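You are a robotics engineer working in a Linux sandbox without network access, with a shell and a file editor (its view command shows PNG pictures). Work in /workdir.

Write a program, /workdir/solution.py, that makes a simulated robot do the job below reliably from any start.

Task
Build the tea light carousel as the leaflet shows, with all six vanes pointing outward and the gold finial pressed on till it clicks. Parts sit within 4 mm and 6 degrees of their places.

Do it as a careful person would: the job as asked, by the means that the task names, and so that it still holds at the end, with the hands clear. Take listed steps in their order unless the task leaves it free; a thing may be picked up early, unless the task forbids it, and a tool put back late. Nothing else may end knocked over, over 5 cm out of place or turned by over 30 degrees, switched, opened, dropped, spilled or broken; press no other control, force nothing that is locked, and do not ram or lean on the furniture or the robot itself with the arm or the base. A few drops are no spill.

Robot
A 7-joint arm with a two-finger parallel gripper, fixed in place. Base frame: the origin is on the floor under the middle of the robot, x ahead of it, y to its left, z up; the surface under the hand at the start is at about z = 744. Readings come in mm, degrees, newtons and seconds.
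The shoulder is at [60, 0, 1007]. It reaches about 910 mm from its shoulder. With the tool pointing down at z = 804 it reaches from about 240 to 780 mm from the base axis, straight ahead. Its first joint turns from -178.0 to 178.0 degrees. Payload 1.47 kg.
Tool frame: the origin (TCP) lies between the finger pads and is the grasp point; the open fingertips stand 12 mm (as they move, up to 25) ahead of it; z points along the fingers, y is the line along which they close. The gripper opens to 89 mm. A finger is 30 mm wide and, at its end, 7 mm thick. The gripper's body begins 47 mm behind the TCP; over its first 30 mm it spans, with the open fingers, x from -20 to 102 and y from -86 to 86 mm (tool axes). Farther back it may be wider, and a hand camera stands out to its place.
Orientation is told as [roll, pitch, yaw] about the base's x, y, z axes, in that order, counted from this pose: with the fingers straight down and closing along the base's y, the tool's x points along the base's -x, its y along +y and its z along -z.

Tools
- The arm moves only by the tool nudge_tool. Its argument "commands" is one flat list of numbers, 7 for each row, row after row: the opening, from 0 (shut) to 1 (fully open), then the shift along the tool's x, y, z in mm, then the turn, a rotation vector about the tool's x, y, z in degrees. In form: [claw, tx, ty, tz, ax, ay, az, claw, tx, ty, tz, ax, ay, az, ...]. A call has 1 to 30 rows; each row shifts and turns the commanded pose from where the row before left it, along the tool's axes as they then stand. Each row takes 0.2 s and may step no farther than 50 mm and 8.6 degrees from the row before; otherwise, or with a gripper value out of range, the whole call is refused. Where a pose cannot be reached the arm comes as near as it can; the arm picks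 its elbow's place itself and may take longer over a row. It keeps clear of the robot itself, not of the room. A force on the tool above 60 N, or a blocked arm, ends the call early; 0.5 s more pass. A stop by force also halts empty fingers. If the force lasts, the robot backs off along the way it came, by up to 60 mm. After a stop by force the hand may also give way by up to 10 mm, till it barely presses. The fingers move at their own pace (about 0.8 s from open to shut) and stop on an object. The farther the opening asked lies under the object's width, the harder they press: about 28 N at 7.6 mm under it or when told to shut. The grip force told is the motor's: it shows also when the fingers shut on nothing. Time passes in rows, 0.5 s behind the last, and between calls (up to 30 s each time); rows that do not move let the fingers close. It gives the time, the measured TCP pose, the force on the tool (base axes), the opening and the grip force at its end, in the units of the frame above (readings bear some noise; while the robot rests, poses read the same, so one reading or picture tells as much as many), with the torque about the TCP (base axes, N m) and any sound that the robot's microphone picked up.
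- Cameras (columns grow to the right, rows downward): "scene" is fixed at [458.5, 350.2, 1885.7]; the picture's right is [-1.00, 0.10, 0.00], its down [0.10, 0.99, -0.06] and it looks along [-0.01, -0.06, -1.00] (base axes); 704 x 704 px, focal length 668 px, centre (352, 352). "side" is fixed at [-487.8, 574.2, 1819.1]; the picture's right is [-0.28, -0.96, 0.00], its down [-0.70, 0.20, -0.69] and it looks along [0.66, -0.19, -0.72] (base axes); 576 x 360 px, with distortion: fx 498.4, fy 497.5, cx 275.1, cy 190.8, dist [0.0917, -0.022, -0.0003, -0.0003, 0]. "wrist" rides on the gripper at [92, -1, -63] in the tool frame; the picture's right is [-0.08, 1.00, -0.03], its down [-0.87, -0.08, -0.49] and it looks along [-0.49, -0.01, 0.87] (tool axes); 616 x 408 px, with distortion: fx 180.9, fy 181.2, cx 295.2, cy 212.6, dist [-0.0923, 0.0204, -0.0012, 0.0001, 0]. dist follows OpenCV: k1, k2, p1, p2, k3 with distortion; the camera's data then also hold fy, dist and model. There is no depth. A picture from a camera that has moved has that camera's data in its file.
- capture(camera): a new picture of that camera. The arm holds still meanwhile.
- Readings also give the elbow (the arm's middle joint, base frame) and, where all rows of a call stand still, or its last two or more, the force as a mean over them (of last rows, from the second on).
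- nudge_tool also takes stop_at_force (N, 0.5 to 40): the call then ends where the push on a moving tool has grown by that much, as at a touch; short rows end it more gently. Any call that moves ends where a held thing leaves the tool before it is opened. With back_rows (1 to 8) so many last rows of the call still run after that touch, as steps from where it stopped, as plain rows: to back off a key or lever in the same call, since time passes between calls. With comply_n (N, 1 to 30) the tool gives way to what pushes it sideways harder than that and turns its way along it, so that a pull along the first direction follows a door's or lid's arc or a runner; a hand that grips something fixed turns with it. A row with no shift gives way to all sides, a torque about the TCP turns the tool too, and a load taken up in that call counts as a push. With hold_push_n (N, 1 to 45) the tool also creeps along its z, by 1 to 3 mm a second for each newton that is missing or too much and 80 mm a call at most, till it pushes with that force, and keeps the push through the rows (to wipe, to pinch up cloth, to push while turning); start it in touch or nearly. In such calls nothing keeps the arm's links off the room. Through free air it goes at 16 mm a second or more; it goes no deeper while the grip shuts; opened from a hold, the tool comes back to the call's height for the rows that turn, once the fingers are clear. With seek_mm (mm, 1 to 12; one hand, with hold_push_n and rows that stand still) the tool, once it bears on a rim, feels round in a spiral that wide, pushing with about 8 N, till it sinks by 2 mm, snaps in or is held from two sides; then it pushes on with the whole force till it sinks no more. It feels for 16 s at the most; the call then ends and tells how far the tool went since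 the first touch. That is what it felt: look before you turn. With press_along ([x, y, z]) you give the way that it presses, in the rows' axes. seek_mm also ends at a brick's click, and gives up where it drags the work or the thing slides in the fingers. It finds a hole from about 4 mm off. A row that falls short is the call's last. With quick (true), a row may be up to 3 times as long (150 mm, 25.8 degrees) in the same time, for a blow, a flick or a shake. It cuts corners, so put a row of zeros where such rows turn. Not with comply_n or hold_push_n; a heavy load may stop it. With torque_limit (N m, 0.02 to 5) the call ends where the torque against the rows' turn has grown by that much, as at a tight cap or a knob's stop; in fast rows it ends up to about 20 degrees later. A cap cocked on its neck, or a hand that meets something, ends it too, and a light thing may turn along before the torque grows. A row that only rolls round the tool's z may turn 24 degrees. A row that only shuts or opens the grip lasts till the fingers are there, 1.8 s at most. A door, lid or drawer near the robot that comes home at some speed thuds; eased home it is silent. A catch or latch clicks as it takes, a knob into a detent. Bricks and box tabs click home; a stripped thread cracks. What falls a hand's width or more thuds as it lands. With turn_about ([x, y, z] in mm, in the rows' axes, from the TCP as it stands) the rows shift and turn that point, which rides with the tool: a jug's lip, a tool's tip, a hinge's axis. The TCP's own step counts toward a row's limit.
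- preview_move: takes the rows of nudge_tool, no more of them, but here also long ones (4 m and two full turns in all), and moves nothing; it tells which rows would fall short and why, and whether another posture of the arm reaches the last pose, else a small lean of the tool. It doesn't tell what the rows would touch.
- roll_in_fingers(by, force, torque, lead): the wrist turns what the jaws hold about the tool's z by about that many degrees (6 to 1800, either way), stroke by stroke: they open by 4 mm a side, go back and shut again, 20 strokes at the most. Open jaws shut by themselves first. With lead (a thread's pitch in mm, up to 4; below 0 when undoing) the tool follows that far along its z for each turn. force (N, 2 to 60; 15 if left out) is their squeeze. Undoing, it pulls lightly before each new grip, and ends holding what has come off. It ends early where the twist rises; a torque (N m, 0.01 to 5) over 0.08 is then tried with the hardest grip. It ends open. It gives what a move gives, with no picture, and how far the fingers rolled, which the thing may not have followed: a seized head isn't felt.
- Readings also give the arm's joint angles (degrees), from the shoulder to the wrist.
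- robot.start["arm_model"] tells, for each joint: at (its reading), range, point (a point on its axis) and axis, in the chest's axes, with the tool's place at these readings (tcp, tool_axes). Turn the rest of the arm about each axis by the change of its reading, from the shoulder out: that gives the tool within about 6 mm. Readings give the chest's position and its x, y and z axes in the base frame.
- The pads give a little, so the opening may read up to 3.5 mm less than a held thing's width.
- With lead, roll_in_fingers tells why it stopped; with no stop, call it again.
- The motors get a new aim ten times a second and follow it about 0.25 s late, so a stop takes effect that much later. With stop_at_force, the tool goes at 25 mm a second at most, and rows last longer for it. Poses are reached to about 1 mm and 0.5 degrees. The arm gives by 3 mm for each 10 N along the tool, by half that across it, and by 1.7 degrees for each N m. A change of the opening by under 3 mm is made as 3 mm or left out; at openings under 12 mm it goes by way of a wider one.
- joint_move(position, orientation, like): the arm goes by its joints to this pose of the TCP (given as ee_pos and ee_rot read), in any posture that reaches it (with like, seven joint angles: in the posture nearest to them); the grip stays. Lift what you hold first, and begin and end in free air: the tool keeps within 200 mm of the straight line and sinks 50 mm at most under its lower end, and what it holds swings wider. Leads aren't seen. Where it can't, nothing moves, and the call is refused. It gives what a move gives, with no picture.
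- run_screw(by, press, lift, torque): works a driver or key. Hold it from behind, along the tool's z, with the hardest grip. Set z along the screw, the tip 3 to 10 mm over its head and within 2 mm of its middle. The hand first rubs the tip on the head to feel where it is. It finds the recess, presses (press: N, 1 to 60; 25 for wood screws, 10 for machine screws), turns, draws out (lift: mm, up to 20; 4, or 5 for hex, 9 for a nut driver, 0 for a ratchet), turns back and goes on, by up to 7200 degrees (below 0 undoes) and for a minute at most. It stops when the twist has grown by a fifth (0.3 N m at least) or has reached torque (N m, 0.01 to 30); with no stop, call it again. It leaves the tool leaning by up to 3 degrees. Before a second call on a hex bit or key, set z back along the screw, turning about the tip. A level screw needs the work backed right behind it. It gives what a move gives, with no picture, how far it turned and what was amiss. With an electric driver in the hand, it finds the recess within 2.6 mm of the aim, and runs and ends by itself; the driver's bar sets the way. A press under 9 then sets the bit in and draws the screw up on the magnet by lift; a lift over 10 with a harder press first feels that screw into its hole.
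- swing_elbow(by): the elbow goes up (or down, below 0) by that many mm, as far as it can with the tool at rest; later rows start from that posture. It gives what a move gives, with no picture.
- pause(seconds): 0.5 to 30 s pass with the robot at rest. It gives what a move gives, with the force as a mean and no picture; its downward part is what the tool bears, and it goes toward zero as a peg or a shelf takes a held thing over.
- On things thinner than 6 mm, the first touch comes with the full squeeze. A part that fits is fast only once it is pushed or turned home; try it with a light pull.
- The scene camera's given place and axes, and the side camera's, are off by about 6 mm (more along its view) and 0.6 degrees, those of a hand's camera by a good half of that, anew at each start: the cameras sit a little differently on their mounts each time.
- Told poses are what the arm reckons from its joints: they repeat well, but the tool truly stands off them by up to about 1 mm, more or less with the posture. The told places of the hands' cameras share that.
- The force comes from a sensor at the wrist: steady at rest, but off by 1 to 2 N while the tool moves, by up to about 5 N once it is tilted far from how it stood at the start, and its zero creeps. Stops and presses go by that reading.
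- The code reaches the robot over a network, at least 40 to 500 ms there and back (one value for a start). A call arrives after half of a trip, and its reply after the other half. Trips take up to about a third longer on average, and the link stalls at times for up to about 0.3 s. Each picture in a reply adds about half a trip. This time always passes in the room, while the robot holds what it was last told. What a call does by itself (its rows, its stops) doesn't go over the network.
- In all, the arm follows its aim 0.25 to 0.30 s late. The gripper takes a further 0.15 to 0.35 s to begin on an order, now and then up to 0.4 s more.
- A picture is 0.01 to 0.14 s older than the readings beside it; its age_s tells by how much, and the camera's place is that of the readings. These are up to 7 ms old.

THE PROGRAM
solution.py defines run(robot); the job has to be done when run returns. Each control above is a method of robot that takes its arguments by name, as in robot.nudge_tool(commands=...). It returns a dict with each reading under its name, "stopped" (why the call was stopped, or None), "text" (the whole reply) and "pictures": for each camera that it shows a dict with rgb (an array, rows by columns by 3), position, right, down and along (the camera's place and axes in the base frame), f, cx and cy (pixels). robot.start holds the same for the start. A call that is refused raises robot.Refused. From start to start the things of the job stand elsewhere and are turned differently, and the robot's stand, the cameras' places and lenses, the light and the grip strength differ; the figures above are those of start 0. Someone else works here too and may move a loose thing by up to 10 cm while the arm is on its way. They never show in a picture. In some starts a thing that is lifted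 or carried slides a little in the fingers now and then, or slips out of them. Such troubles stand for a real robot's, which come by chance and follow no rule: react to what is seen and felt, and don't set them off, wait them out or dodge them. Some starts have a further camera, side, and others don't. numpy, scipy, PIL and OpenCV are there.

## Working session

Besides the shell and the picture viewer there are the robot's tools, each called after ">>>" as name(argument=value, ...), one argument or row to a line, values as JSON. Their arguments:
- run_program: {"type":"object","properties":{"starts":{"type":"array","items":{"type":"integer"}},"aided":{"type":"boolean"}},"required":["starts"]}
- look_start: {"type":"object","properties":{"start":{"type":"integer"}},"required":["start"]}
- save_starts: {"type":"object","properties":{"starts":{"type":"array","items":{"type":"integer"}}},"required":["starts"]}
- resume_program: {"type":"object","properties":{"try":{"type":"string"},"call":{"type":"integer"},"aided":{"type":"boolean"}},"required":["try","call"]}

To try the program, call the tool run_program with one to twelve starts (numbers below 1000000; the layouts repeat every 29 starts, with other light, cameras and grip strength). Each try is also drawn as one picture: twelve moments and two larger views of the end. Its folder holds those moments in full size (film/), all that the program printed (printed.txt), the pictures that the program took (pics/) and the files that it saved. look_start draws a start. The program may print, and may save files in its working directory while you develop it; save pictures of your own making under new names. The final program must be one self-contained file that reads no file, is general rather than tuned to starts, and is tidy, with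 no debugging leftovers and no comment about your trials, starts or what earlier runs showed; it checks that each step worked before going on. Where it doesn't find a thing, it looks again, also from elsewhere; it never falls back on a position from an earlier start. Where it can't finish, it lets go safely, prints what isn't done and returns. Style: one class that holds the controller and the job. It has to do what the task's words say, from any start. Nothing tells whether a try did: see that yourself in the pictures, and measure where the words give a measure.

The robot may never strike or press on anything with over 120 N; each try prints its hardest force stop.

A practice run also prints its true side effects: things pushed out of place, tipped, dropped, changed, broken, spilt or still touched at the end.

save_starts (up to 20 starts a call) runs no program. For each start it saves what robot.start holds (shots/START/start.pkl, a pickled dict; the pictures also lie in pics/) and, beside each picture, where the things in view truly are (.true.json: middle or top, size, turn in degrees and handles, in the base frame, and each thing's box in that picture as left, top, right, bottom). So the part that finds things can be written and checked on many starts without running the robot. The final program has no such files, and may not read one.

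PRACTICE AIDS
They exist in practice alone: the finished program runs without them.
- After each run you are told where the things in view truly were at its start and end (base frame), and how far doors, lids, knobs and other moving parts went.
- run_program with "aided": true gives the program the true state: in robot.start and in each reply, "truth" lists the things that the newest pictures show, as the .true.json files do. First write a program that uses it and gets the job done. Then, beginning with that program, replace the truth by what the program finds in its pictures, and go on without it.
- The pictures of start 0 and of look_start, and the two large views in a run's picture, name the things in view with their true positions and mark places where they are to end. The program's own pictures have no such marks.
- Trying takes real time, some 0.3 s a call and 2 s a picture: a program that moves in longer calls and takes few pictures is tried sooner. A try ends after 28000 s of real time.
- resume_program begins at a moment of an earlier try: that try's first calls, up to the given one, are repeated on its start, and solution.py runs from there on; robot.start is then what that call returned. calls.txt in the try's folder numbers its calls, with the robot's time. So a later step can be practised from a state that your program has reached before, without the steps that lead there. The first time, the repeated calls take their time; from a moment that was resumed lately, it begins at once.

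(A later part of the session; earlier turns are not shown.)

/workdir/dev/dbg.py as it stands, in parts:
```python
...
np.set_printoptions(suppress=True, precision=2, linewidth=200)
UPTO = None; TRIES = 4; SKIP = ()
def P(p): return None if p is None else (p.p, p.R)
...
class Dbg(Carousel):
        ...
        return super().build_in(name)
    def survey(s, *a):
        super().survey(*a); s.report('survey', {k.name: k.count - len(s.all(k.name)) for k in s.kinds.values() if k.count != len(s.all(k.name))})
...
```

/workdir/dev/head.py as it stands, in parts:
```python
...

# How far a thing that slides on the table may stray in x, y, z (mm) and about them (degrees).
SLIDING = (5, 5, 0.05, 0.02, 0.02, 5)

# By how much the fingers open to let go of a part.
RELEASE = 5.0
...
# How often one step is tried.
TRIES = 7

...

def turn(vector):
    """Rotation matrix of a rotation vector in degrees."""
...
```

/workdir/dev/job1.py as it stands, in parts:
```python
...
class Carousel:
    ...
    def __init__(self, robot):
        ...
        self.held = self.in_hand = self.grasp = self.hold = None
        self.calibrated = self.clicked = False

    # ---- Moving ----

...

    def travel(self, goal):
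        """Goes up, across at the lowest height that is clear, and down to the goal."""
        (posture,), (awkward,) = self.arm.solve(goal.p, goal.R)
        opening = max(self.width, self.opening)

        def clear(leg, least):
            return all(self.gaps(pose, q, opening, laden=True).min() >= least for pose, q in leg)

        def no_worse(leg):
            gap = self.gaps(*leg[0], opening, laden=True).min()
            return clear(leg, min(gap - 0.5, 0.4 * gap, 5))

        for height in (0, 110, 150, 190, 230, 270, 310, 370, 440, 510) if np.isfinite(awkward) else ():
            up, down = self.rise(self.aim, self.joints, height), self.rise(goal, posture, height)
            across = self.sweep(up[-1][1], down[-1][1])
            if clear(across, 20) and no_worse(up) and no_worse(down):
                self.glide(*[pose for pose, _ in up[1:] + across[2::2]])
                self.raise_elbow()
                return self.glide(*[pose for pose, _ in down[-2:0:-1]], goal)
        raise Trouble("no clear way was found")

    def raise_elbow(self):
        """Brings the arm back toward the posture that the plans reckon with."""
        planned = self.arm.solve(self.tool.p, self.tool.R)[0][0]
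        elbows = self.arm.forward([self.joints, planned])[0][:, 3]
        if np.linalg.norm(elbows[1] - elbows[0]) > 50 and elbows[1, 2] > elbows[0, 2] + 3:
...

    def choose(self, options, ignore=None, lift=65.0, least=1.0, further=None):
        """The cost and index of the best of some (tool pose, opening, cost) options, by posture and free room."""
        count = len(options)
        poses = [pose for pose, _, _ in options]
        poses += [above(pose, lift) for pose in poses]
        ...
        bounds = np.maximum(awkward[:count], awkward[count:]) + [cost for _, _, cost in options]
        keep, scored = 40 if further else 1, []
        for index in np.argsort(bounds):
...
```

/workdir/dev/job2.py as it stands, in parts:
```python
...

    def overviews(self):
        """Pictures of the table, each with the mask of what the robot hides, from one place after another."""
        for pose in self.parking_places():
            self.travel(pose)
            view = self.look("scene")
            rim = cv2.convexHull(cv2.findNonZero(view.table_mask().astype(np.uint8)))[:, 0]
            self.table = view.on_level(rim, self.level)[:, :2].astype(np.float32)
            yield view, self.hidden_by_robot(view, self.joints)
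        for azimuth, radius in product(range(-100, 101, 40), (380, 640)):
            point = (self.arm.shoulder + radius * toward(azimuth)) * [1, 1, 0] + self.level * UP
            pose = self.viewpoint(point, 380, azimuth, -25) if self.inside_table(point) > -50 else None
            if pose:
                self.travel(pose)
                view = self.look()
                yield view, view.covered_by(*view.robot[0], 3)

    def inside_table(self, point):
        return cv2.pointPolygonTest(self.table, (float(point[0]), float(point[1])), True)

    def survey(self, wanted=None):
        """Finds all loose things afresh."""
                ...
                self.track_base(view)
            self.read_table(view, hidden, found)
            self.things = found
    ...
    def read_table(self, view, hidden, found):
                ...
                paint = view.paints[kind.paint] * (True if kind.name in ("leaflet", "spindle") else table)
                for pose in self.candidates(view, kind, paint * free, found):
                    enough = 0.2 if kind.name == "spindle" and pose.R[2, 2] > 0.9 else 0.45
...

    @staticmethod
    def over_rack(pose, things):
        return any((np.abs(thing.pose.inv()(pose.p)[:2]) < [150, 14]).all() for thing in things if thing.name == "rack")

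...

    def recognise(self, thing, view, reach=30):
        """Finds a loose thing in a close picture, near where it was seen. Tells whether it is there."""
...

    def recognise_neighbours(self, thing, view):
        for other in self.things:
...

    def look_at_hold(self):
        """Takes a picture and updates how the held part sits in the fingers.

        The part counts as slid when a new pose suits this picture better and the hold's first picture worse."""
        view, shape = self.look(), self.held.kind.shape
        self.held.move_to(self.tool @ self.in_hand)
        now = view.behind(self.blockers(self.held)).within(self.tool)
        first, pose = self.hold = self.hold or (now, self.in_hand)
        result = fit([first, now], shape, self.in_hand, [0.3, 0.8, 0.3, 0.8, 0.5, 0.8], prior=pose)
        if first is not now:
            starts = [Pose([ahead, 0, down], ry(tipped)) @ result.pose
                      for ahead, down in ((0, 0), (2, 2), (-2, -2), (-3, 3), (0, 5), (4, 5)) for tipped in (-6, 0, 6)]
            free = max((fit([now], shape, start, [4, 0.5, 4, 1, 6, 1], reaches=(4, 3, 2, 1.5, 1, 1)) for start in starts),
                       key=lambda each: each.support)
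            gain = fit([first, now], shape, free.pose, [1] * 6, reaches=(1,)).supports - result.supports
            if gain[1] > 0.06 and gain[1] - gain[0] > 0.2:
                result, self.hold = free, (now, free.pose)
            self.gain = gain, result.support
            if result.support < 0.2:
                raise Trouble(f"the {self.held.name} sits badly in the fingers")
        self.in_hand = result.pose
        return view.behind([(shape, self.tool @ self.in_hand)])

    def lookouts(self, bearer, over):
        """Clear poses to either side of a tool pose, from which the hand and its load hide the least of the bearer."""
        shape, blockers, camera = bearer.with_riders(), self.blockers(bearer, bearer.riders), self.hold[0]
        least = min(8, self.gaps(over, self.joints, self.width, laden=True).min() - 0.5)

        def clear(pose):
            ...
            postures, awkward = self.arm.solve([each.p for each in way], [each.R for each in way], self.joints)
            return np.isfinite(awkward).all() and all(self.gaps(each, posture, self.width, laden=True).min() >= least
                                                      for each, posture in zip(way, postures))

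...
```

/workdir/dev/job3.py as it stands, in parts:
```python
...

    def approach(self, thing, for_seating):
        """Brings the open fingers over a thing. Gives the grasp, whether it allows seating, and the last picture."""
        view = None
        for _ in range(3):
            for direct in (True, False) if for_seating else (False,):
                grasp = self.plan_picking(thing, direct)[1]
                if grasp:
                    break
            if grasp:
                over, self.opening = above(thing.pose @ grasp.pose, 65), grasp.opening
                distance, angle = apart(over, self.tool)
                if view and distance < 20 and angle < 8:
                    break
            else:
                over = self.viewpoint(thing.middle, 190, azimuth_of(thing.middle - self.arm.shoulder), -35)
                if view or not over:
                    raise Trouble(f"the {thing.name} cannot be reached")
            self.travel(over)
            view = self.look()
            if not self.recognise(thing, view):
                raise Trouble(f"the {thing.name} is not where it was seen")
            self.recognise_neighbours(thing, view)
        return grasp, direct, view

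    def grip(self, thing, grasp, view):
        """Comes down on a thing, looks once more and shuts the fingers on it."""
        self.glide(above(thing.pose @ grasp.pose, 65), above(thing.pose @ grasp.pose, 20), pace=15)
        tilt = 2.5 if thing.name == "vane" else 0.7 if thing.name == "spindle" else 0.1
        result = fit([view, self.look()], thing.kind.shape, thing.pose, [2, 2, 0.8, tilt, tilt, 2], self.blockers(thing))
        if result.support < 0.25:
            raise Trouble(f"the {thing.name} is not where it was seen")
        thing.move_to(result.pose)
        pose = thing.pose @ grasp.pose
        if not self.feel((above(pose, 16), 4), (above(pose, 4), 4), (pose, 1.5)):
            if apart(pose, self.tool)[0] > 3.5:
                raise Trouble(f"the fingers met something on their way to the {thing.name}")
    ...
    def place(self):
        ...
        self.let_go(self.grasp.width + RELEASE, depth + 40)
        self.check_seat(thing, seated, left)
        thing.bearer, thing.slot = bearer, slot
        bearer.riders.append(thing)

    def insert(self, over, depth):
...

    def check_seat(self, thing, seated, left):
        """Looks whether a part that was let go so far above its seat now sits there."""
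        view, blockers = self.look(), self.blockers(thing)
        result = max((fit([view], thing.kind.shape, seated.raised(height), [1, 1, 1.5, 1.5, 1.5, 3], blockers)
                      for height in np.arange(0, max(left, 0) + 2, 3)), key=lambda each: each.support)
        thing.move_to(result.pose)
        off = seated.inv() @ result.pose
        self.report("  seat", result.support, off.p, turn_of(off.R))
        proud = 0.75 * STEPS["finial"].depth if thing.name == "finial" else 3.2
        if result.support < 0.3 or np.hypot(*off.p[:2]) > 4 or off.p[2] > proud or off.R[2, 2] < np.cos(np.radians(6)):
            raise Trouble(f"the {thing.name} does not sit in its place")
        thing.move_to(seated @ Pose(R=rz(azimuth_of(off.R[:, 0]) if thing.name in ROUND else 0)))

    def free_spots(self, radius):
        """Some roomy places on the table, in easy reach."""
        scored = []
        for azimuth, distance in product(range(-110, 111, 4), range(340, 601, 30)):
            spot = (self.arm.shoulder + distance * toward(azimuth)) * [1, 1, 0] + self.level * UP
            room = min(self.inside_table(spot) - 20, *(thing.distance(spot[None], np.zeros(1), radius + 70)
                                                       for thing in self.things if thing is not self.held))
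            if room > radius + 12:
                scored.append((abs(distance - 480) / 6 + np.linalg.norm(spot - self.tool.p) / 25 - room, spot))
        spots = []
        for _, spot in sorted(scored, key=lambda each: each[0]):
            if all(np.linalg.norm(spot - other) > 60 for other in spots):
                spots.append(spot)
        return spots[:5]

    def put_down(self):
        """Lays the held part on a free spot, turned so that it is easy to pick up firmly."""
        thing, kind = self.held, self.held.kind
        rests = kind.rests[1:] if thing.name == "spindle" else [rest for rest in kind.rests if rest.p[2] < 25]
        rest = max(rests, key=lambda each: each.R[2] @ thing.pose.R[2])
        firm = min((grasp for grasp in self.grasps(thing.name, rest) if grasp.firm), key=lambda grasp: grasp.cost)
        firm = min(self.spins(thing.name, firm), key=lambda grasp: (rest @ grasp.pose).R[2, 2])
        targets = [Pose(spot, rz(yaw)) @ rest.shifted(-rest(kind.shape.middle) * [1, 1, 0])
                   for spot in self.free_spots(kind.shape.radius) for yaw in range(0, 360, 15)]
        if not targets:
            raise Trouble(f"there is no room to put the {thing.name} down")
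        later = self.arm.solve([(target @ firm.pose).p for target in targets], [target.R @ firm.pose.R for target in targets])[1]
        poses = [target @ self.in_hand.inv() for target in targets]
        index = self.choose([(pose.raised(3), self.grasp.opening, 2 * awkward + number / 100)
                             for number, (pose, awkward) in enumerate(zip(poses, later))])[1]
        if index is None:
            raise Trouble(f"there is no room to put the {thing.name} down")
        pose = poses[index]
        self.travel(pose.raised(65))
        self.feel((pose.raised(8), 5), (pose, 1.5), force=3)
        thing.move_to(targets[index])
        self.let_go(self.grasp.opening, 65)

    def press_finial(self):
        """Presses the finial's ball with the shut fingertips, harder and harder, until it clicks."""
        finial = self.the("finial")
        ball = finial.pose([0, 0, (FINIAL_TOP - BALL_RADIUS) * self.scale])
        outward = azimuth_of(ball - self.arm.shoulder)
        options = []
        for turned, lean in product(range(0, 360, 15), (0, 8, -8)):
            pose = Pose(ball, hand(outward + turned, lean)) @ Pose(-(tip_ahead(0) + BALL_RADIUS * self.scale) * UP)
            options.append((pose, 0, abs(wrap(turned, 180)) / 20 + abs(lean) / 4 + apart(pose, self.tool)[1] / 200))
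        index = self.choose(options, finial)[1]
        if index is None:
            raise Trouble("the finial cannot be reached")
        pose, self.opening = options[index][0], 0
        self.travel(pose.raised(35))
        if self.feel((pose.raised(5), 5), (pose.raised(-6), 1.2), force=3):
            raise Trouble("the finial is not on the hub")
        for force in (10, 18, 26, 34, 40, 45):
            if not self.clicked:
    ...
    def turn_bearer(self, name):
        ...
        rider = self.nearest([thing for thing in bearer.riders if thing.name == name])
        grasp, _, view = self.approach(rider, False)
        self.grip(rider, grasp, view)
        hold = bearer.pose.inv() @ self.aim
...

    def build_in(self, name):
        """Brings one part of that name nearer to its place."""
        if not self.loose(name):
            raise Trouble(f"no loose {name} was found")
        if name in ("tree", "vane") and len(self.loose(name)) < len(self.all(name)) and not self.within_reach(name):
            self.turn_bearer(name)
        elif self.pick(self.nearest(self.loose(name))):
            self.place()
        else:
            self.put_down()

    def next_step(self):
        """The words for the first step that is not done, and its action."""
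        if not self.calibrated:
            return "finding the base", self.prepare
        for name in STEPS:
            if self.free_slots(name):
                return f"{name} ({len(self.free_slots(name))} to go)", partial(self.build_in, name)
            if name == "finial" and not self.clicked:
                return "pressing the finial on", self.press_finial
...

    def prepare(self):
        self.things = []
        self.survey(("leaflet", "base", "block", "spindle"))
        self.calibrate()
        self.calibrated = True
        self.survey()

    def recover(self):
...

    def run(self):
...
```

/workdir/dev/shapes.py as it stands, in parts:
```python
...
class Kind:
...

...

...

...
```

```bash
cd /workdir && python3 - <<'E'
exec(open('dev/ed.py').read())
# ---- fit: pooled support, covariance priors
meth('view','fit','''
def fit(views, shape, pose, spread, blockers=(), prior=None, reaches=(3, 2, 1.5, 1, 1)):
    """Lays a shape's edges on those in the pictures.

    spread is how far each twist may stray from the prior, or a matrix whose columns are such twists.
    The support is the share of the edges that the pictures bear out; supports tells it for each."""
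    prior, stiffness = prior or pose, 25 * np.eye(7)
    spread = np.diag(spread) if np.ndim(spread) == 1 else spread
    stiffness[:6, :6] = np.linalg.inv(spread @ spread.T)
    for step, reach in enumerate(reaches):
        if step % 2 == 0:
            seen = [shape.seen_edges(pose, view, [*view.robot, *blockers]) for view in views]
        information = stiffness.copy()
        pull = -stiffness @ np.r_[pose.p - prior.p, turn_of(pose.R @ prior.R.T), 0]
        borne, expected = np.zeros(len(views)), np.full(len(views), 5.0)
        for number, (view, index) in enumerate(zip(views, seen)):
            if len(index) < 12:
                continue
            points = pose(shape.edges[index, 0])
            offset, across, weight, alone, polarity = view.match_edges(points, shape.edges[index, 1] @ pose.R.T, reach)
            borne[number] = (alone * weight * np.exp(-((offset / 0.8) ** 2))).sum()
            expected[number] += alone.sum()
            weight = alone * weight / (1 + (offset / (0.6 * reach)) ** 2) ** 2
            weight *= 4 * min(1, 80 / max(weight.sum(), 1))
            J = np.c_[view.edge_motion(points, across, pose.p), polarity]
            information += J.T @ (J * weight[:, None])
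            pull += J.T @ (weight * offset)
        pose = pose.twisted(np.linalg.solve(information, pull)[:6])
    return Fit(pose, borne.sum() / expected.sum(), borne / expected, np.linalg.inv(information)[:6, :6])
''')
rep('view','''    def covered_by(self, shape, pose, grow):
        mask, corner = self.outline([np.vstack([s.corners, s.edges[::5, 0]]) for s in shape.solids], pose, grow)
        return crop(grown(mask, grow).astype(np.uint8), -corner, self.size) > 0
''','''    def covered_by(self, solids, pose, grow):
        if not solids:
            return np.zeros(self.size[::-1], bool)
        mask, corner = self.outline([np.vstack([s.corners, s.edges[::5, 0]]) for s in solids], pose, grow)
        return crop(grown(mask, grow).astype(np.uint8), -corner, self.size) > 0

    def gripper_mask(self, grow):
        shape, pose = self.robot[0]
        return self.covered_by(shape.solids, pose, grow)

    def lacks(self, thing, hidden, least):
        """Whether a thing's place shows, and less than the least share of it has the thing's colour."""
        mask, corner = self.outline(thing.kind.face, thing.pose)
        shown = mask & (crop((~hidden).astype(np.uint8), corner, mask.shape[::-1]) > 0)
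        paint = crop(self.paints[thing.kind.paint], corner, mask.shape[::-1])
        return shown.sum() > 0.5 * mask.sum() and paint[shown].mean() < least
''')
rep('head','''SLIDING = (5, 5, 0.05, 0.02, 0.02, 5)
''','''SLIDING = (5, 5, 0.05, 0.02, 0.02, 5)
LEANING = (5, 5, 5, 8, 8, 5)
''')
rep('head','# How far a thing that slides on the table may stray in x, y, z (mm) and about them (degrees).','# How far a thing may stray in x, y, z (mm) and about them (degrees), on the table or on other things.')

# ---- moving
rep('job1','''        self.calibrated = self.clicked = False
''','''        self.calibrated = self.clicked = False
        self.mirages, self.failures, self.chance = [], 0, np.random.default_rng(0)
''')
meth('job1','glide','''
    def glide(self, *waypoints, pace=45.0, exactly=True):
        """Moves through free air and comes to rest."""
        if all(max(apart(self.aim, waypoint)) < 0.05 for waypoint in waypoints):
            return
        path = [self.aim]
        for waypoint in waypoints:
            path += between(path[-1], waypoint, pace)
        arrived = self.follow(path[1:] + path[-1:] * 2)
        self.check_hold()
        if self.reply["stopped"] or exactly and not arrived:
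            raise Trouble(f"the arm did not get through ({self.reply['stopped'] or 'out of reach'})")
        self.aim = self.aim.twisted(0.4 * np.r_[self.tool.p - self.aim.p, turn_of(self.tool.R @ self.aim.R.T)])
''')
meth('job1','travel','''
    def travel(self, goal):
        """Goes up, across at the lowest height that is clear, and down to the goal. A load is carried gently."""
        (posture,), (awkward,) = self.arm.solve(goal.p, goal.R)

        def no_worse(leg):
            gap = self.least_gap(*leg[0])
            return self.is_clear(leg, min(gap - 0.5, 0.4 * gap, 5))

        for height in (0, 110, 150, 190, 230, 270, 310, 370, 440, 510) if np.isfinite(awkward) else ():
            up, down = self.rise(self.aim, self.joints, height), self.rise(goal, posture, height)
            across = self.sweep(up[-1][1], down[-1][1])
            if self.is_clear(across, 20) and no_worse(up) and no_worse(down):
                break
        else:
            raise Trouble("no clear way was found")
        lead, rows = up[1:], across[2::2]
        length = int(np.ceil(len(rows) / np.ceil(len(rows) / 15)))
        for first in range(0, len(rows), length):
            leg = rows[first:first + length]
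            self.glide(*[pose for pose, _ in lead + (leg if self.held or length < 5 else [])], exactly=False)
            self.take_posture(*leg[-1])
            lead = []
        self.glide(*[pose for pose, _ in down[-2:0:-1]], goal)
''')
meth('job1','raise_elbow','''
    def take_posture(self, pose, posture):
        """Goes to a pose by the joints, unless the arm is there and in about the posture that the plans reckon with."""
        elbows = self.arm.forward([self.joints, posture])[0][:, 3]
        there = max(apart(self.tool, pose)) < 4
        if there and np.linalg.norm(elbows[1] - elbows[0]) < 50 and np.abs(self.joints - posture)[3:].max() < 20:
            return
        if self.is_clear(self.sweep(self.joints, posture), 10):
            orientation = Rotation.from_matrix(pose.R @ FINGERS_DOWN).as_euler("xyz", degrees=True)
            with suppress(self.robot.Refused):
                self.note(self.robot.joint_move(position=pose.p.tolist(), orientation=orientation.tolist(), like=posture.tolist()))
                there = not self.reply["stopped"] and max(apart(self.tool, pose)) < 6
                self.aim = pose if there else self.tool
                self.check_hold()
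        if not there:
            raise Trouble("the arm did not get through")
''')
rep('job1','''    def choose(self, options,''','''    def least_gap(self, tool, posture):
        return self.gaps(tool, posture, max(self.width, self.opening), laden=True).min()

    def is_clear(self, leg, least):
        return all(self.least_gap(pose, posture) >= least for pose, posture in leg)

    def choose(self, options,''')
rep('job1','''        """The cost and index of the best of some (tool pose, opening, cost) options, by posture and free room."""''',
'''        """The cost and index of the best of some (tool pose, opening, cost) options, by posture and free room.

        After failures the choice is varied."""''')
rep('job1','''        keep, scored = 40''','''        bounds += max(self.failures - 1, 0) * 2 * self.chance.random(count)
        keep, scored = 40''')

# ---- seeing
meth('job2','overviews','''
    def overviews(self):
        """Pictures of the table, each with the mask of what the robot hides, from one place after another."""
        for pose in self.parking_places():
            self.travel(pose)
            view = self.look("scene")
            rim = cv2.convexHull(cv2.findNonZero(view.table_mask().astype(np.uint8)))[:, 0]
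            self.table = view.on_level(rim, self.level)[:, :2].astype(np.float32)
            yield view, self.hidden_by_robot(view, self.joints)
        sights = [(base.middle + 60 * toward(azimuth), 240, azimuth, 10)
                  for base in self.all("base") for azimuth in azimuth_of(base.pose.p) + np.array([-140, -40, 40, 140])]
        sights += [((self.arm.shoulder + radius * toward(azimuth)) * [1, 1, 0] + self.level * UP, 380, azimuth, -25)
                   for azimuth, radius in product(range(-100, 101, 40), (380, 640))]
        for sight in sights:
            pose = self.viewpoint(*sight) if self.inside_table(sight[0]) > -50 else None
            if pose:
                self.travel(pose)
                view = self.look()
                yield view, view.gripper_mask(3)
''')
meth('job2','survey','''
    def survey(self, wanted):
        """Finds what has moved or is not known yet; for the wanted kinds it looks all over the table."""
        for count, (view, hidden) in enumerate(self.overviews()):
            if count == 0 and self.all("base"):
                self.track_base(view)
                self.things = [thing for thing in self.things if thing.bearer or thing is self.held
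                               or thing.name == "base" or not view.lacks(thing, hidden, 0.45)]
            self.read_table(view, hidden)
            if all(len(self.all(name)) == self.kinds[name].count for name in (wanted if count else self.kinds)):
                break
''')
meth('job2','read_table','''
    def unexplained(self, view, kind, but=None):
        """The mask of a picture without the known things that could be taken for one of a kind."""
        free = np.ones(view.size[::-1], bool)
        for thing in self.things:
            if thing is not but:
                floor = thing.name in ("base", "turntable", "hub", "rack", "block") and thing.kind.paint != kind.paint
                solids = [solid for solid in thing.kind.shape.solids if not floor or solid.paint != thing.kind.paint]
                free &= ~view.covered_by(solids, thing.pose, 1 if floor else 2)
        return free

    def read_table(self, view, hidden):
        """Adds the missing things that a picture shows."""
        table = view.table_mask()
        for kind in self.kinds.values():
            paint = view.paints[kind.paint] * ~hidden * (True if kind.name in ("leaflet", "spindle") else table)
            while len(self.all(kind.name)) < kind.count:
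                pose = self.likeliest(view, kind, paint * self.unexplained(view, kind))
                if not pose:
                    break
                reaches = (5, 4, 3, 2, 1.5) if kind.name == "leaflet" else (2, 1.5, 1)
                self.things.append(Thing(kind, fit([view], kind.shape, pose, [3, 3, 0.01, 0.01, 0.01, 3], reaches=reaches).pose))
''')
meth('job2','candidates','''
    def likeliest(self, view, kind, likeness):
        """The likeliest pose for a kind of thing, if there is one; after failures less will do."""
        scored = []
        for score, pose in view.search(kind, likeness, self.level):
            if kind.name == "vane" and pose.R[2, 2] > 0.99:
                score += 0.15 if self.over_rack(pose) else -1
            if score > (0.45 if self.failures < 3 else 0.28) and not (kind.name == "spindle" and pose.R[2, 2] > 0.9):
                scored.append((score - 0.1 * (abs(pose.R[2, 2] - kind.rests[0].R[2, 2]) > 0.5), pose))
        for block in self.all("block") if kind.name == "spindle" else ():
            if view.slide(kind, block.pose @ kind.rests[0], likeness, 3)[0] > 0.2:
                scored.append((2, block.pose @ kind.rests[0]))
        scored = [(score - 0.5 * self.mirages_at(kind, pose), pose) for score, pose in scored if self.mirages_at(kind, pose) < 2]
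        return max(scored, key=lambda each: each[0])[1] if scored else None

    def mirages_at(self, kind, pose):
        """How often a close look has found no such thing there."""
        return sum(name == kind.name and np.linalg.norm(middle - pose(kind.shape.middle)) < 15 for name, middle in self.mirages)

    def miss(self, thing):
        self.mirages.append((thing.name, thing.middle))
        if not thing.bearer:
            self.things.remove(thing)
        raise Trouble(f"a {thing.name} is not where it was seen")
''')
rep('job2','''    @staticmethod
    def over_rack(pose, things):
        return any((np.abs(thing.pose.inv()(pose.p)[:2]) < [150, 14]).all() for thing in things if thing.name == "rack")''',
'''    def over_rack(self, pose):
        return any((np.abs(rack.pose.inv()(pose.p)[:2]) < [150, 14]).all() for rack in self.all("rack"))''')
meth('job2','recognise','''
    def ways_to_lie(self, thing, anyhow):
        """For each way in which a thing may lie at its place: poses turned about as it seems to be, or anyhow."""
        kind, upright = thing.kind, thing.pose.R[2, 2] > 0.99
        if thing.bearer or thing.name not in STEPS or upright and thing.name in ROUND and not anyhow:
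            return [[thing.pose]]
        heading, groups = azimuth_of(thing.pose.R[:, 2 if thing.name in ROUND else 0]), []
        for rest in kind.rests:
            turns = range(0, 360, 6) if anyhow else range(-12, 13, 3)
            if rest.p[2] < 25 or thing.name == "vane" and self.over_rack(thing.pose):
                groups.append([Pose([*thing.middle[:2], self.level], rz(heading + turned)) @ kind.centred(rest)
                               for turned in (turns if abs(rest.R[2, 2]) < 0.9999 else [0])])
        return groups

    def recognise(self, thing, views, reach=30):
        """Finds a thing in close pictures, near where it was seen. Tells whether it is there.

        With two pictures it is also found where it lies or leans on something."""
        kind, blockers, face = thing.kind, self.blockers(thing), np.vstack(thing.kind.face).mean(0)
        likeness = {view: np.where(self.unexplained(view, kind, thing) & ~view.gripper_mask(1),
                                   view.paints[kind.paint], np.float32(0.3)) for view in views}

        def judged(pose, spread):
            if thing.name in ROUND and kind.period:
                pose = views[-1].best_turn(kind, fit(views, kind.shape, pose, spread, blockers).pose, blockers)
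            result = fit(views, kind.shape, pose, spread, blockers, reaches=(4, 3, 2, 1.5, 1, 1))
            colour = np.mean([view.slide(kind, result.pose, likeness[view], 0)[0] for view in views])
            return result.support + 0.3 * colour - 0.15 * (spread is LEANING), result.pose

        def triangulated(pose):
            other = views[-2].slide(kind, pose, likeness[views[-2]], 40)[1]
            rays = np.stack([unit(views[-1].at - pose(face)), unit(other(face) - views[-2].at)], 1)
            return pose.shifted(np.clip(np.linalg.pinv(rays)[0] @ (other.p - pose.p), 0, 90) * rays[:, 0])

        scored = [judged(thing.pose, spread) for spread in (SLIDING, LEANING)[:len(views)]]
        for anyhow in (False, True)[:len(views)]:
            for group in self.ways_to_lie(thing, anyhow):
                pose = best(views[-1].slide(kind, pose, likeness[views[-1]], reach) for pose in group)[1]
                scored += [judged(pose, SLIDING)] + ([judged(triangulated(pose), LEANING)] if anyhow else [])
            score, pose = best(scored)
            if score > 0.8:
                break
        self.score = score
        if score > 0.38:
            thing.move_to(pose)
            thing.seen_close = True
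        return score > 0.38
''')
meth('job2','recognise_neighbours','''
    def check_neighbours(self, thing, view):
        """Looks whether the things round one are still in their places, and makes those more exact."""
        for other in self.things:
            near = np.linalg.norm(other.middle - thing.middle) < other.kind.shape.radius + 110
            if not near or other.bearer or other is thing or other.name == "leaflet":
                continue
            if view.shows(other.pose(other.kind.shape.corners)).mean() < 0.7:
                continue
            gone = view.lacks(other, view.gripper_mask(3), 0.1) and not self.mirages_at(other.kind, other.pose)
            if gone and not any(shape.hides(pose.inv()([other.middle]), pose.inv()(view.at), 8)[0] for shape, pose in self.blockers(other)):
                self.miss(other)
            if not other.seen_close:
                self.recognise(other, [view], reach=12)
''')
rep('job2','''        if not thing.bearer:
            self.things.remove(thing)''','''        if not thing.bearer and thing.name != "base":
            self.things.remove(thing)''')
rep('head','''def turn(vector):''','''def best(scored):
    """Of (score, anything) pairs, the one with the highest score."""
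    return max(scored, key=lambda pair: pair[0])


def turn(vector):''')
rep('job2','return max(scored, key=lambda each: each[0])[1] if scored else None','return best(scored)[1] if scored else None')
rep('view','pose = max(tries, key=lambda scored: scored[0])[1]','pose = best(tries)[1]')
rep('view','found.append(max((self.slide(kind, p, likeness, 8) for p in turns), key=lambda scored: scored[0]))','found.append(best(self.slide(kind, p, likeness, 8) for p in turns))')
rep('view','return sorted(found, key=lambda scored: -scored[0])','return found')
rep('shapes','''    def yaws(self, rest, spot):''','''    def centred(self, rest):
        """A way of lying, with the thing's middle over the origin."""
        return rest.shifted(-rest(self.shape.middle) * [1, 1, 0])

    def yaws(self, rest, spot):''')
meth('job2','look_at_hold','''
    def look_at_hold(self):
        """Takes a picture and updates how the held part sits in the fingers.

        The part counts as slid when a new pose suits this picture better and the hold's first picture worse."""
        view, shape = self.look(), self.held.kind.shape
        self.held.move_to(self.tool @ self.in_hand)
        now = view.behind(self.blockers(self.held)).within(self.tool)
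        first, pose = self.hold = self.hold or (now, self.in_hand)
        result = fit([first, now], shape, self.in_hand, [0.3, 0.8, 0.3, 0.8, 0.5, 0.8], prior=pose)
        shown, unhindered = (len(shape.seen_edges(pose, now, blockers)) for blockers in (now.robot, now.robot[:1]))
        if first is not now and shown > min(0.85 * unhindered, 50):
            ray = unit((pose(shape.middle) - now.at) * [1, 0, 1])
            across, spread = ry(90) @ ray, np.diag([0, 0.5, 0, 1, 6, 1])
            spread[:3, 0], spread[:3, 2] = 4 * across, 0.6 * ray
            starts = [Pose(slid * across, ry(tipped)) @ result.pose for slid in (-6, -3, 0, 3, 6) for tipped in (-6, 0, 6)]
            fits = [fit([now], shape, start, spread, prior=pose, reaches=(4, 3, 2, 1.5, 1, 1)) for start in starts]
            free = best((each.support - 0.006 * sum(apart(each.pose, pose)), each) for each in fits)[1]
            gain = fit([first, now], shape, free.pose, [1] * 6, reaches=(1,)).supports - result.supports
            if gain[1] > 0.06 + 0.008 * sum(apart(free.pose, pose)) and gain[1] - gain[0] > 0.2:
                result, self.hold = free, (now, free.pose)
            self.gain = gain, result.supports[-1]
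            if result.supports[-1] < 0.15:
                raise Trouble(f"the {self.held.name} sits badly in the fingers")
        self.in_hand = result.pose
        return view.behind([(shape, self.tool @ self.in_hand)])
''')
rep('job2','least = min(8, self.gaps(over, self.joints, self.width, laden=True).min() - 0.5)','least = min(8, self.least_gap(over, self.joints) - 0.5)')
rep('job2','''            return np.isfinite(awkward).all() and all(self.gaps(each, posture, self.width, laden=True).min() >= least
                                                      for each, posture in zip(way, postures))''','''            return np.isfinite(awkward).all() and self.is_clear(zip(way, postures), least)''')

# ---- grasps
meth('shapes','vane_grasps','''
def vane_grasps(shape):
    """Grasps on a vane's stem that miss its peg and its blade.

    The firm ones lie on the stem's flats, from above. Those from below lean far enough to turn the vane over."""
    stem, rest, grasps = skin(shape.solids[:1], 1.0), skin(shape.solids[1:], 2.0), []
    neck = shape.solids[2].corners[:, 0].min()
    ways = [*product((0, 180), (0, 6, 12), range(-40, 41, 10), (-1, 0.5, 2, 3.5), [neck - 17.5]),
            *product((0, 180), (20, 30, 42), range(-30, 31, 10), (2, 3.5, 5, 6.5), [neck - 17.5]),
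            *product((0, 180), (70, 80), (-10, 0, 10), (1, 3), [neck - 11.5]),
            *product([0], (180, 187, 195, 215), (-55, -62), (-14, -13, -12, -11, -10), [neck - 10])]
    for side, roll, lean, depth, along in ways:
        R, askew = rx(roll) @ hand(side, lean), abs(wrap(roll, 90))
        width = np.ptp(stem @ R[:, 1])
        tip = Pose(rx(roll) @ [along, 0, -depth], R)
        held, others = tip.inv()(stem), tip.inv()(rest)
        slack = 1.5 if askew > 15 else 0
        held = held[(np.abs(held[:, 0]) < 15) & (held[:, 2] < -slack), 1]
        area = min((held > width / 2 - 1.5).sum(), (held < 1.5 - width / 2).sum())
        in_the_way = (np.abs(others[:, 0]) < 16.5) & (others[:, 2] < 0.5) & (np.abs(others[:, 1]) > width / 2 + slack)
        if area > 40 and not in_the_way.any():
            cost = 300 / area + 0.06 * askew + (lean / 35) ** 2 + side / 180
            grasps.append(Grasp(tip @ Pose(-tip_ahead(width) * UP), width, width + 7, 0, cost, roll < 15 and area > 90))
    return grasps
''')

# ---- handling
meth('job3','approach','''
    def approach(self, thing, for_seating):
        """Brings the open fingers over a thing and looks at it from two places.

        Gives the grasp (None if there is none), whether it allows seating, and the pictures."""
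        views = []
        while True:
            for direct in (True, False) if for_seating else (False,):
                grasp = self.plan_picking(thing, direct)[1]
                if grasp:
                    break
            if grasp:
                over, self.opening = above(thing.pose @ grasp.pose, 65), grasp.opening
                distance, angle = apart(over, self.tool)
            if views and (not grasp or distance < 20 and angle < 8):
                return grasp, direct, views
            if len(views) > 2:
                self.travel(over)
                return grasp, direct, views
            if not grasp:
                over = self.viewpoint(thing.middle, 190, azimuth_of(thing.middle - self.arm.shoulder), -25)
                if not over:
                    raise Trouble(f"the {thing.name} cannot be reached")
            if not views:
                options = [(beside(over, ahead, across).raised(higher), self.opening, abs(ahead) / 40 + higher / 40)
                           for ahead, across in ((0, 60), (0, -60), (60, 0), (-60, 0)) for higher in (0, 30, 80)]
                index = self.choose(options, lift=0, least=20)[1]
                self.travel(over.raised(40) if index is None else options[index][0])
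                views.append(self.look())
            self.travel(over)
            views.append(self.look())
            if not self.recognise(thing, views):
                self.miss(thing)
            self.check_neighbours(thing, views[-1])
''')
meth('job3','grip','''
    def grip(self, thing, grasp, views):
        """Comes down on a thing, looks once more and shuts the fingers on it."""
        self.glide(above(thing.pose @ grasp.pose, 65), above(thing.pose @ grasp.pose, 20), pace=15)
        views, tilt = views[-2:] + [self.look()], {"vane": 2.5, "spindle": 0.7}.get(thing.name, 0.1)
        result = fit(views, thing.kind.shape, thing.pose, [2, 2, 0.8, tilt, tilt, 2], self.blockers(thing))
        if result.supports[-1] < 0.2:
            self.miss(thing)
        thing.move_to(result.pose)
        pose = thing.pose @ grasp.pose
        if not self.feel((above(pose, 16), 4), (above(pose, 4), 4), (pose, 1.5)):
            if apart(pose, self.tool)[0] > 3.5:
                raise Trouble(f"the fingers met something on their way to the {thing.name}")
        self.set_fingers(grasp.width - 4.5 if thing.name == "tea light" else 0)
        if not max(-7, -0.5 * grasp.width) < self.width - grasp.width < 3.5 or self.reply["grip_force"] < 3:
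            self.set_fingers(grasp.opening)
            raise Trouble(f"the fingers missed the {thing.name}")
''')
meth('job3','pick','''
    def pick(self, thing, grasp, views):
        self.grip(thing, grasp, views)
        self.held, self.grasp, self.in_hand, self.hold = thing, grasp, self.tool.inv() @ thing.pose, None
        self.look_at_hold()
        if thing.name == "spindle" and thing.pose.R[2, 2] > 0.9:
            self.feel((self.aim.shifted((SPINDLE_FOOT + 3) * thing.pose.R[:, 2]), 4), force=15)
        self.glide(self.aim.raised(45), pace=6)
''')
rep('job3','''        self.check_seat(thing, seated, left)
        thing.bearer, thing.slot = bearer, slot
        bearer.riders.append(thing)
''','''        self.check_seat(thing, seated, left)
''')
meth('job3','check_seat','''
    def check_seat(self, thing, seated, left):
        """Looks whether a part that was let go so far above its seat now sits there; if not, it stays a loose one."""
        view, blockers = self.look(), self.blockers(thing)
        fits = [fit([view], thing.kind.shape, seated.raised(height), [1, 1, 0.7, 1.5, 1.5, 3], blockers)
                for height in np.arange(0, max(left, 0) + 2, 3)]
        result = best((each.support - 0.01 * (each.pose.p - seated.p)[2], each) for each in fits)[1]
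        thing.move_to(result.pose)
        self.report("  seat", result.support, (seated.inv() @ result.pose).p, turn_of(seated.R.T @ result.pose.R))
        if result.support > 0.3:
            self.count_as_built(thing)

    def count_as_built(self, thing):
        """Counts a part as built in if it sits in a free slot. Tells whether it does."""
        proud = 0.75 * STEPS["finial"].depth if thing.name == "finial" else 3.2
        for slot in self.free_slots(thing.name):
            seat = self.seat_pose(thing.name, slot)
            if thing.name in ROUND:
                seat = seat @ Pose(R=rz(azimuth_of(seat.R.T @ thing.pose.R[:, 0])))
            off = seat.inv()(thing.pose.p)
            if np.hypot(*off[:2]) < 4 and abs(off[2]) < proud and apart(seat, thing.pose)[1] < 6:
                thing.move_to(seat)
                thing.bearer, thing.slot = self.the(STEPS[thing.name].bearer), slot
                thing.bearer.riders.append(thing)
                return True
        return False
''')
meth('job3','put_down','''
    def put_down(self):
        """Lays the held part on a free spot, turned so that it is easy to pick up firmly.

        A vane that is held from below is stood on its blade's end, from where it tips onto its peg."""
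        thing, kind = self.held, self.held.kind
        if thing.name == "vane":
            rests = kind.rests[:2] + [resting(0, pitch, -30) for pitch in (35, 42, 50, 58, 66)]
            rests = [rest.raised(-rest(kind.shape.corners)[:, 2].min()) for rest in rests]
        else:
            rests = sorted((rest for rest in kind.rests if rest.p[2] < 25), key=lambda rest: -rest.R[2, 2] * thing.pose.R[2, 2])
        firm = min((grasp for grasp in self.grasps(thing.name, rests[0]) if grasp.firm), key=lambda grasp: grasp.cost)
        firm = min(self.spins(thing.name, firm), key=lambda grasp: (rests[0] @ grasp.pose).R[2, 2])
        places = [Pose(spot, rz(yaw)) for spot in self.free_spots(kind.shape.radius) for yaw in range(0, 360, 15)]
        later = [place @ kind.centred(rests[0]) @ firm.pose for place in places]
        for rest in rests if places else ():
            costs = 2 * self.arm.solve([pose.p for pose in later], [pose.R for pose in later])[1] + np.arange(len(later)) / 100
            held_as = min(self.spins(thing.name, self.grasp._replace(pose=self.in_hand.inv())),
                          key=lambda grasp: (rest @ grasp.pose).R[2, 2])
            poses = [place @ kind.centred(rest) @ held_as.pose for place in places]
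            opening = self.grasp.opening if rest.p[2] < 25 else 45
            index = self.choose([(pose.raised(2), opening, cost) for pose, cost in zip(poses, costs)])[1]
            if index is not None:
                break
        else:
            raise Trouble(f"there is no room to put the {thing.name} down")
        self.travel(poses[index].raised(65))
        self.feel((poses[index].raised(10), 5), (poses[index], 1.5), force=3)
        thing.move_to(places[index] @ kind.centred(rest if rest.p[2] < 25 else rests[0]))
        self.let_go(opening, 65)

    def drag_clear(self, thing):
        """Draws a hemmed-in part into the open, under a light push of the shut fingertips."""
        points = thing.pose(thing.kind.shape.edges[::3, 0])

        def room(shift):
            gaps = [other.distance(points + shift, np.zeros(len(points)), 45) for other in self.things if other is not thing]
            reach = np.hypot(*(thing.middle + shift - self.arm.shoulder)[:2])
            return min(self.inside_table(thing.middle + shift), *gaps) - abs(reach - 480) / 5

        way = max(toward(np.arange(0, 360, 15)), key=lambda way: sum(room(by * way) for by in (12, 30, 50)))
        middle = thing.pose(max(thing.kind.shape.solids, key=lambda solid: solid.radius).middle)
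        middle[2] = max(middle[2], self.level + 3)
        poses = [Pose(middle + 15 * np.sin(np.radians(abs(lean))) * UP, hand(azimuth, lean)) @ Pose(-tip_ahead(0) * UP)
                 for azimuth in range(0, 360, 20) for lean in (0, -15, -30)]

        def at_the_end(index):
            return self.choose([(poses[index].shifted(50 * way), 0, 0)], thing)[0]

        index = self.choose([(pose, 0, 20 * (1 + pose.R[2, 2])) for pose in poses], thing, further=at_the_end)[1]
        if index is None:
            raise Trouble(f"the {thing.name} cannot be reached")
        self.opening = 0
        self.travel(poses[index].raised(65))
        if self.feel((poses[index].raised(18), 5), (poses[index].raised(-4), 1.5), force=3):
            raise Trouble(f"the fingers missed the {thing.name}")
        self.follow([self.aim] * 3 + between(self.aim, self.aim.shifted(50 * way), 3), hold_push_n=3,
                    press_along=(-UP @ self.aim.R).tolist())
        self.glide(self.aim.raised(65), pace=12)
        self.things.remove(thing)
        self.survey([thing.name])
''')
rep('job3','''        grasp, _, view = self.approach(rider, False)
        self.grip(rider, grasp, view)''','''        grasp, _, views = self.approach(rider, False)
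        if not grasp:
            raise Trouble(f"the {bearer.name} cannot be turned")
        self.grip(rider, grasp, views)''')
meth('job3','build_in','''
    def build_in(self, name):
        """Brings one part of that name nearer to its place. One that lies on the carousel goes first."""
        if len(self.all(name)) < self.kinds[name].count and self.failures < 2 or not self.loose(name):
            raise Trouble(f"a {name} was not found")
        base = self.the("base")
        loose = sorted(self.loose(name), key=lambda thing: np.linalg.norm(thing.middle - self.arm.shoulder))
        astray = [thing for thing in loose if np.hypot(*(thing.middle - base.middle)[:2]) < base.kind.shape.radius]
        if name in ("tree", "vane") and not astray and len(loose) < len(self.all(name)) and not self.within_reach(name):
            return self.turn_bearer(name)
        thing = astray[0] if astray else loose[max(self.failures - 1, 0) % len(loose)]
        grasp, direct, views = self.approach(thing, True)
        if self.count_as_built(thing):
            return
        if not grasp:
            return self.drag_clear(thing)
        self.pick(thing, grasp, views)
        return self.place() if direct else self.put_down()
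''')
meth('job3','prepare','''
    def prepare(self):
        self.things = []
        self.survey(("leaflet", "base", "block", "spindle"))
        self.calibrate()
        self.calibrated, self.things = True, self.all("base")
        self.survey(self.kinds)
''')
rep('job3','''                self.survey()
''','''                self.survey([name for name in STEPS if self.free_slots(name)][:1])
''')
meth('job3','run','''
    def run(self):
        tries, failures = Counter(), Counter()
        while step := self.next_step():
            words, action = step
            tries[words] += 1
            self.failures = failures[words]
            if tries[words] > TRIES:
                print(f"Not done: {words} and the steps after it.")
                break
            try:
                action()
            except Trouble as trouble:
                print(f"{words}: {trouble}.")
                self.failures = failures[words] = failures[words] + 1
                self.recover()
        self.opening = FULL_OPENING
        with suppress(Trouble):
            self.travel(self.parking_places()[0])
''')
rep('head','TRIES = 7','TRIES = 12')
rep('dbg','TRIES = 4','TRIES = 6')
rep('dbg','''    def survey(s, *a):''','''    def drag_clear(s, t): s.report('DRAG', t.pose.p); return super().drag_clear(t)
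    def put_down(s): s.report('PUTDOWN'); return super().put_down()
    def count_as_built(s, t):
        r = super().count_as_built(t); by = traceback.extract_stack()[-2].name
        if r != (by == 'check_seat'): s.report('ADOPT', by, r)
        return r
    def survey(s, *a):''')
rep('t3','found=[];j.read_table(v,hid,found);j.things=found','j.read_table(v,hid);found=j.things')
E
python3 dev/mk.py; ./dev/x "
import time
from collections import Counter
K=make_kinds(0.96);G=vane_grasps(K['vane'].shape)
print(len(G),sorted(Counter((round(np.degrees(np.arctan2(g.pose.R[1,2],-g.pose.R[2,2]))),bool(g.firm)) for g in G).items()))
for r,ns in (((13,1),(155,157)),((15,5),(324,332)),((15,6),(420,422)),((15,6),(433,436))):
    R=Run(r);j,v=R.at(ns[0]);_,v2=R.at(ns[1]);t=min(j.loose('vane'),key=lambda t:np.linalg.norm(t.middle-j.tool.p));t0=time.time()
    j.recognise(t,[v,v2]);print(time.time()-t0);j.check_neighbours(t,v2);j.plan_picking(t,True);c,g=j.plan_picking(t,False)
    if g: print(g.pose.p,g.width,time.time()-t0)
"
```

```text
195 [((-173, False), 7), ((0, True), 42), ((6, True), 42), ((12, False), 12), ((12, True), 30), ((20, False), 26), ((30, False), 12), ((42, False), 14), ((70, False), 4), ((180, False), 6)]
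157 0s   recognise vane {} True 0.79 [ 598. -104.  750.] [ 12.37   9.26 -11.19] -0.97
1.1019489765167236
157 0s   plan True inf cpu 0.1
157 0s   plan False inf cpu 0.1
332 0s   recognise vane {} True 0.78 [369. -42. 744.] [ -0.05   3.24 -11.22] -0.97
1.180314064025879
332 0s   plan True inf cpu 0.2
332 0s   plan False inf cpu 0.2
422 0s   recognise vane {} True 0.921 [661. 430. 759.] [ 0.   -0.39  0.02] 0.86
0.4948842525482178
422 0s   plan True inf cpu 0.1
422 0s   plan False 7.0 az -63 z [ 0.12  0.25 -0.96] gc 5.7 cpu 0.1
[ 11.84 -14.43  16.03] 14.323643869095418 0.6527831554412842
436 0s   recognise vane {} True 0.8 [665. 434. 757.] [-0.58  0.56 -1.83] 0.75
0.4570729732513428
436 0s   plan True inf cpu 0.1
436 0s   plan False inf cpu 0.0
```

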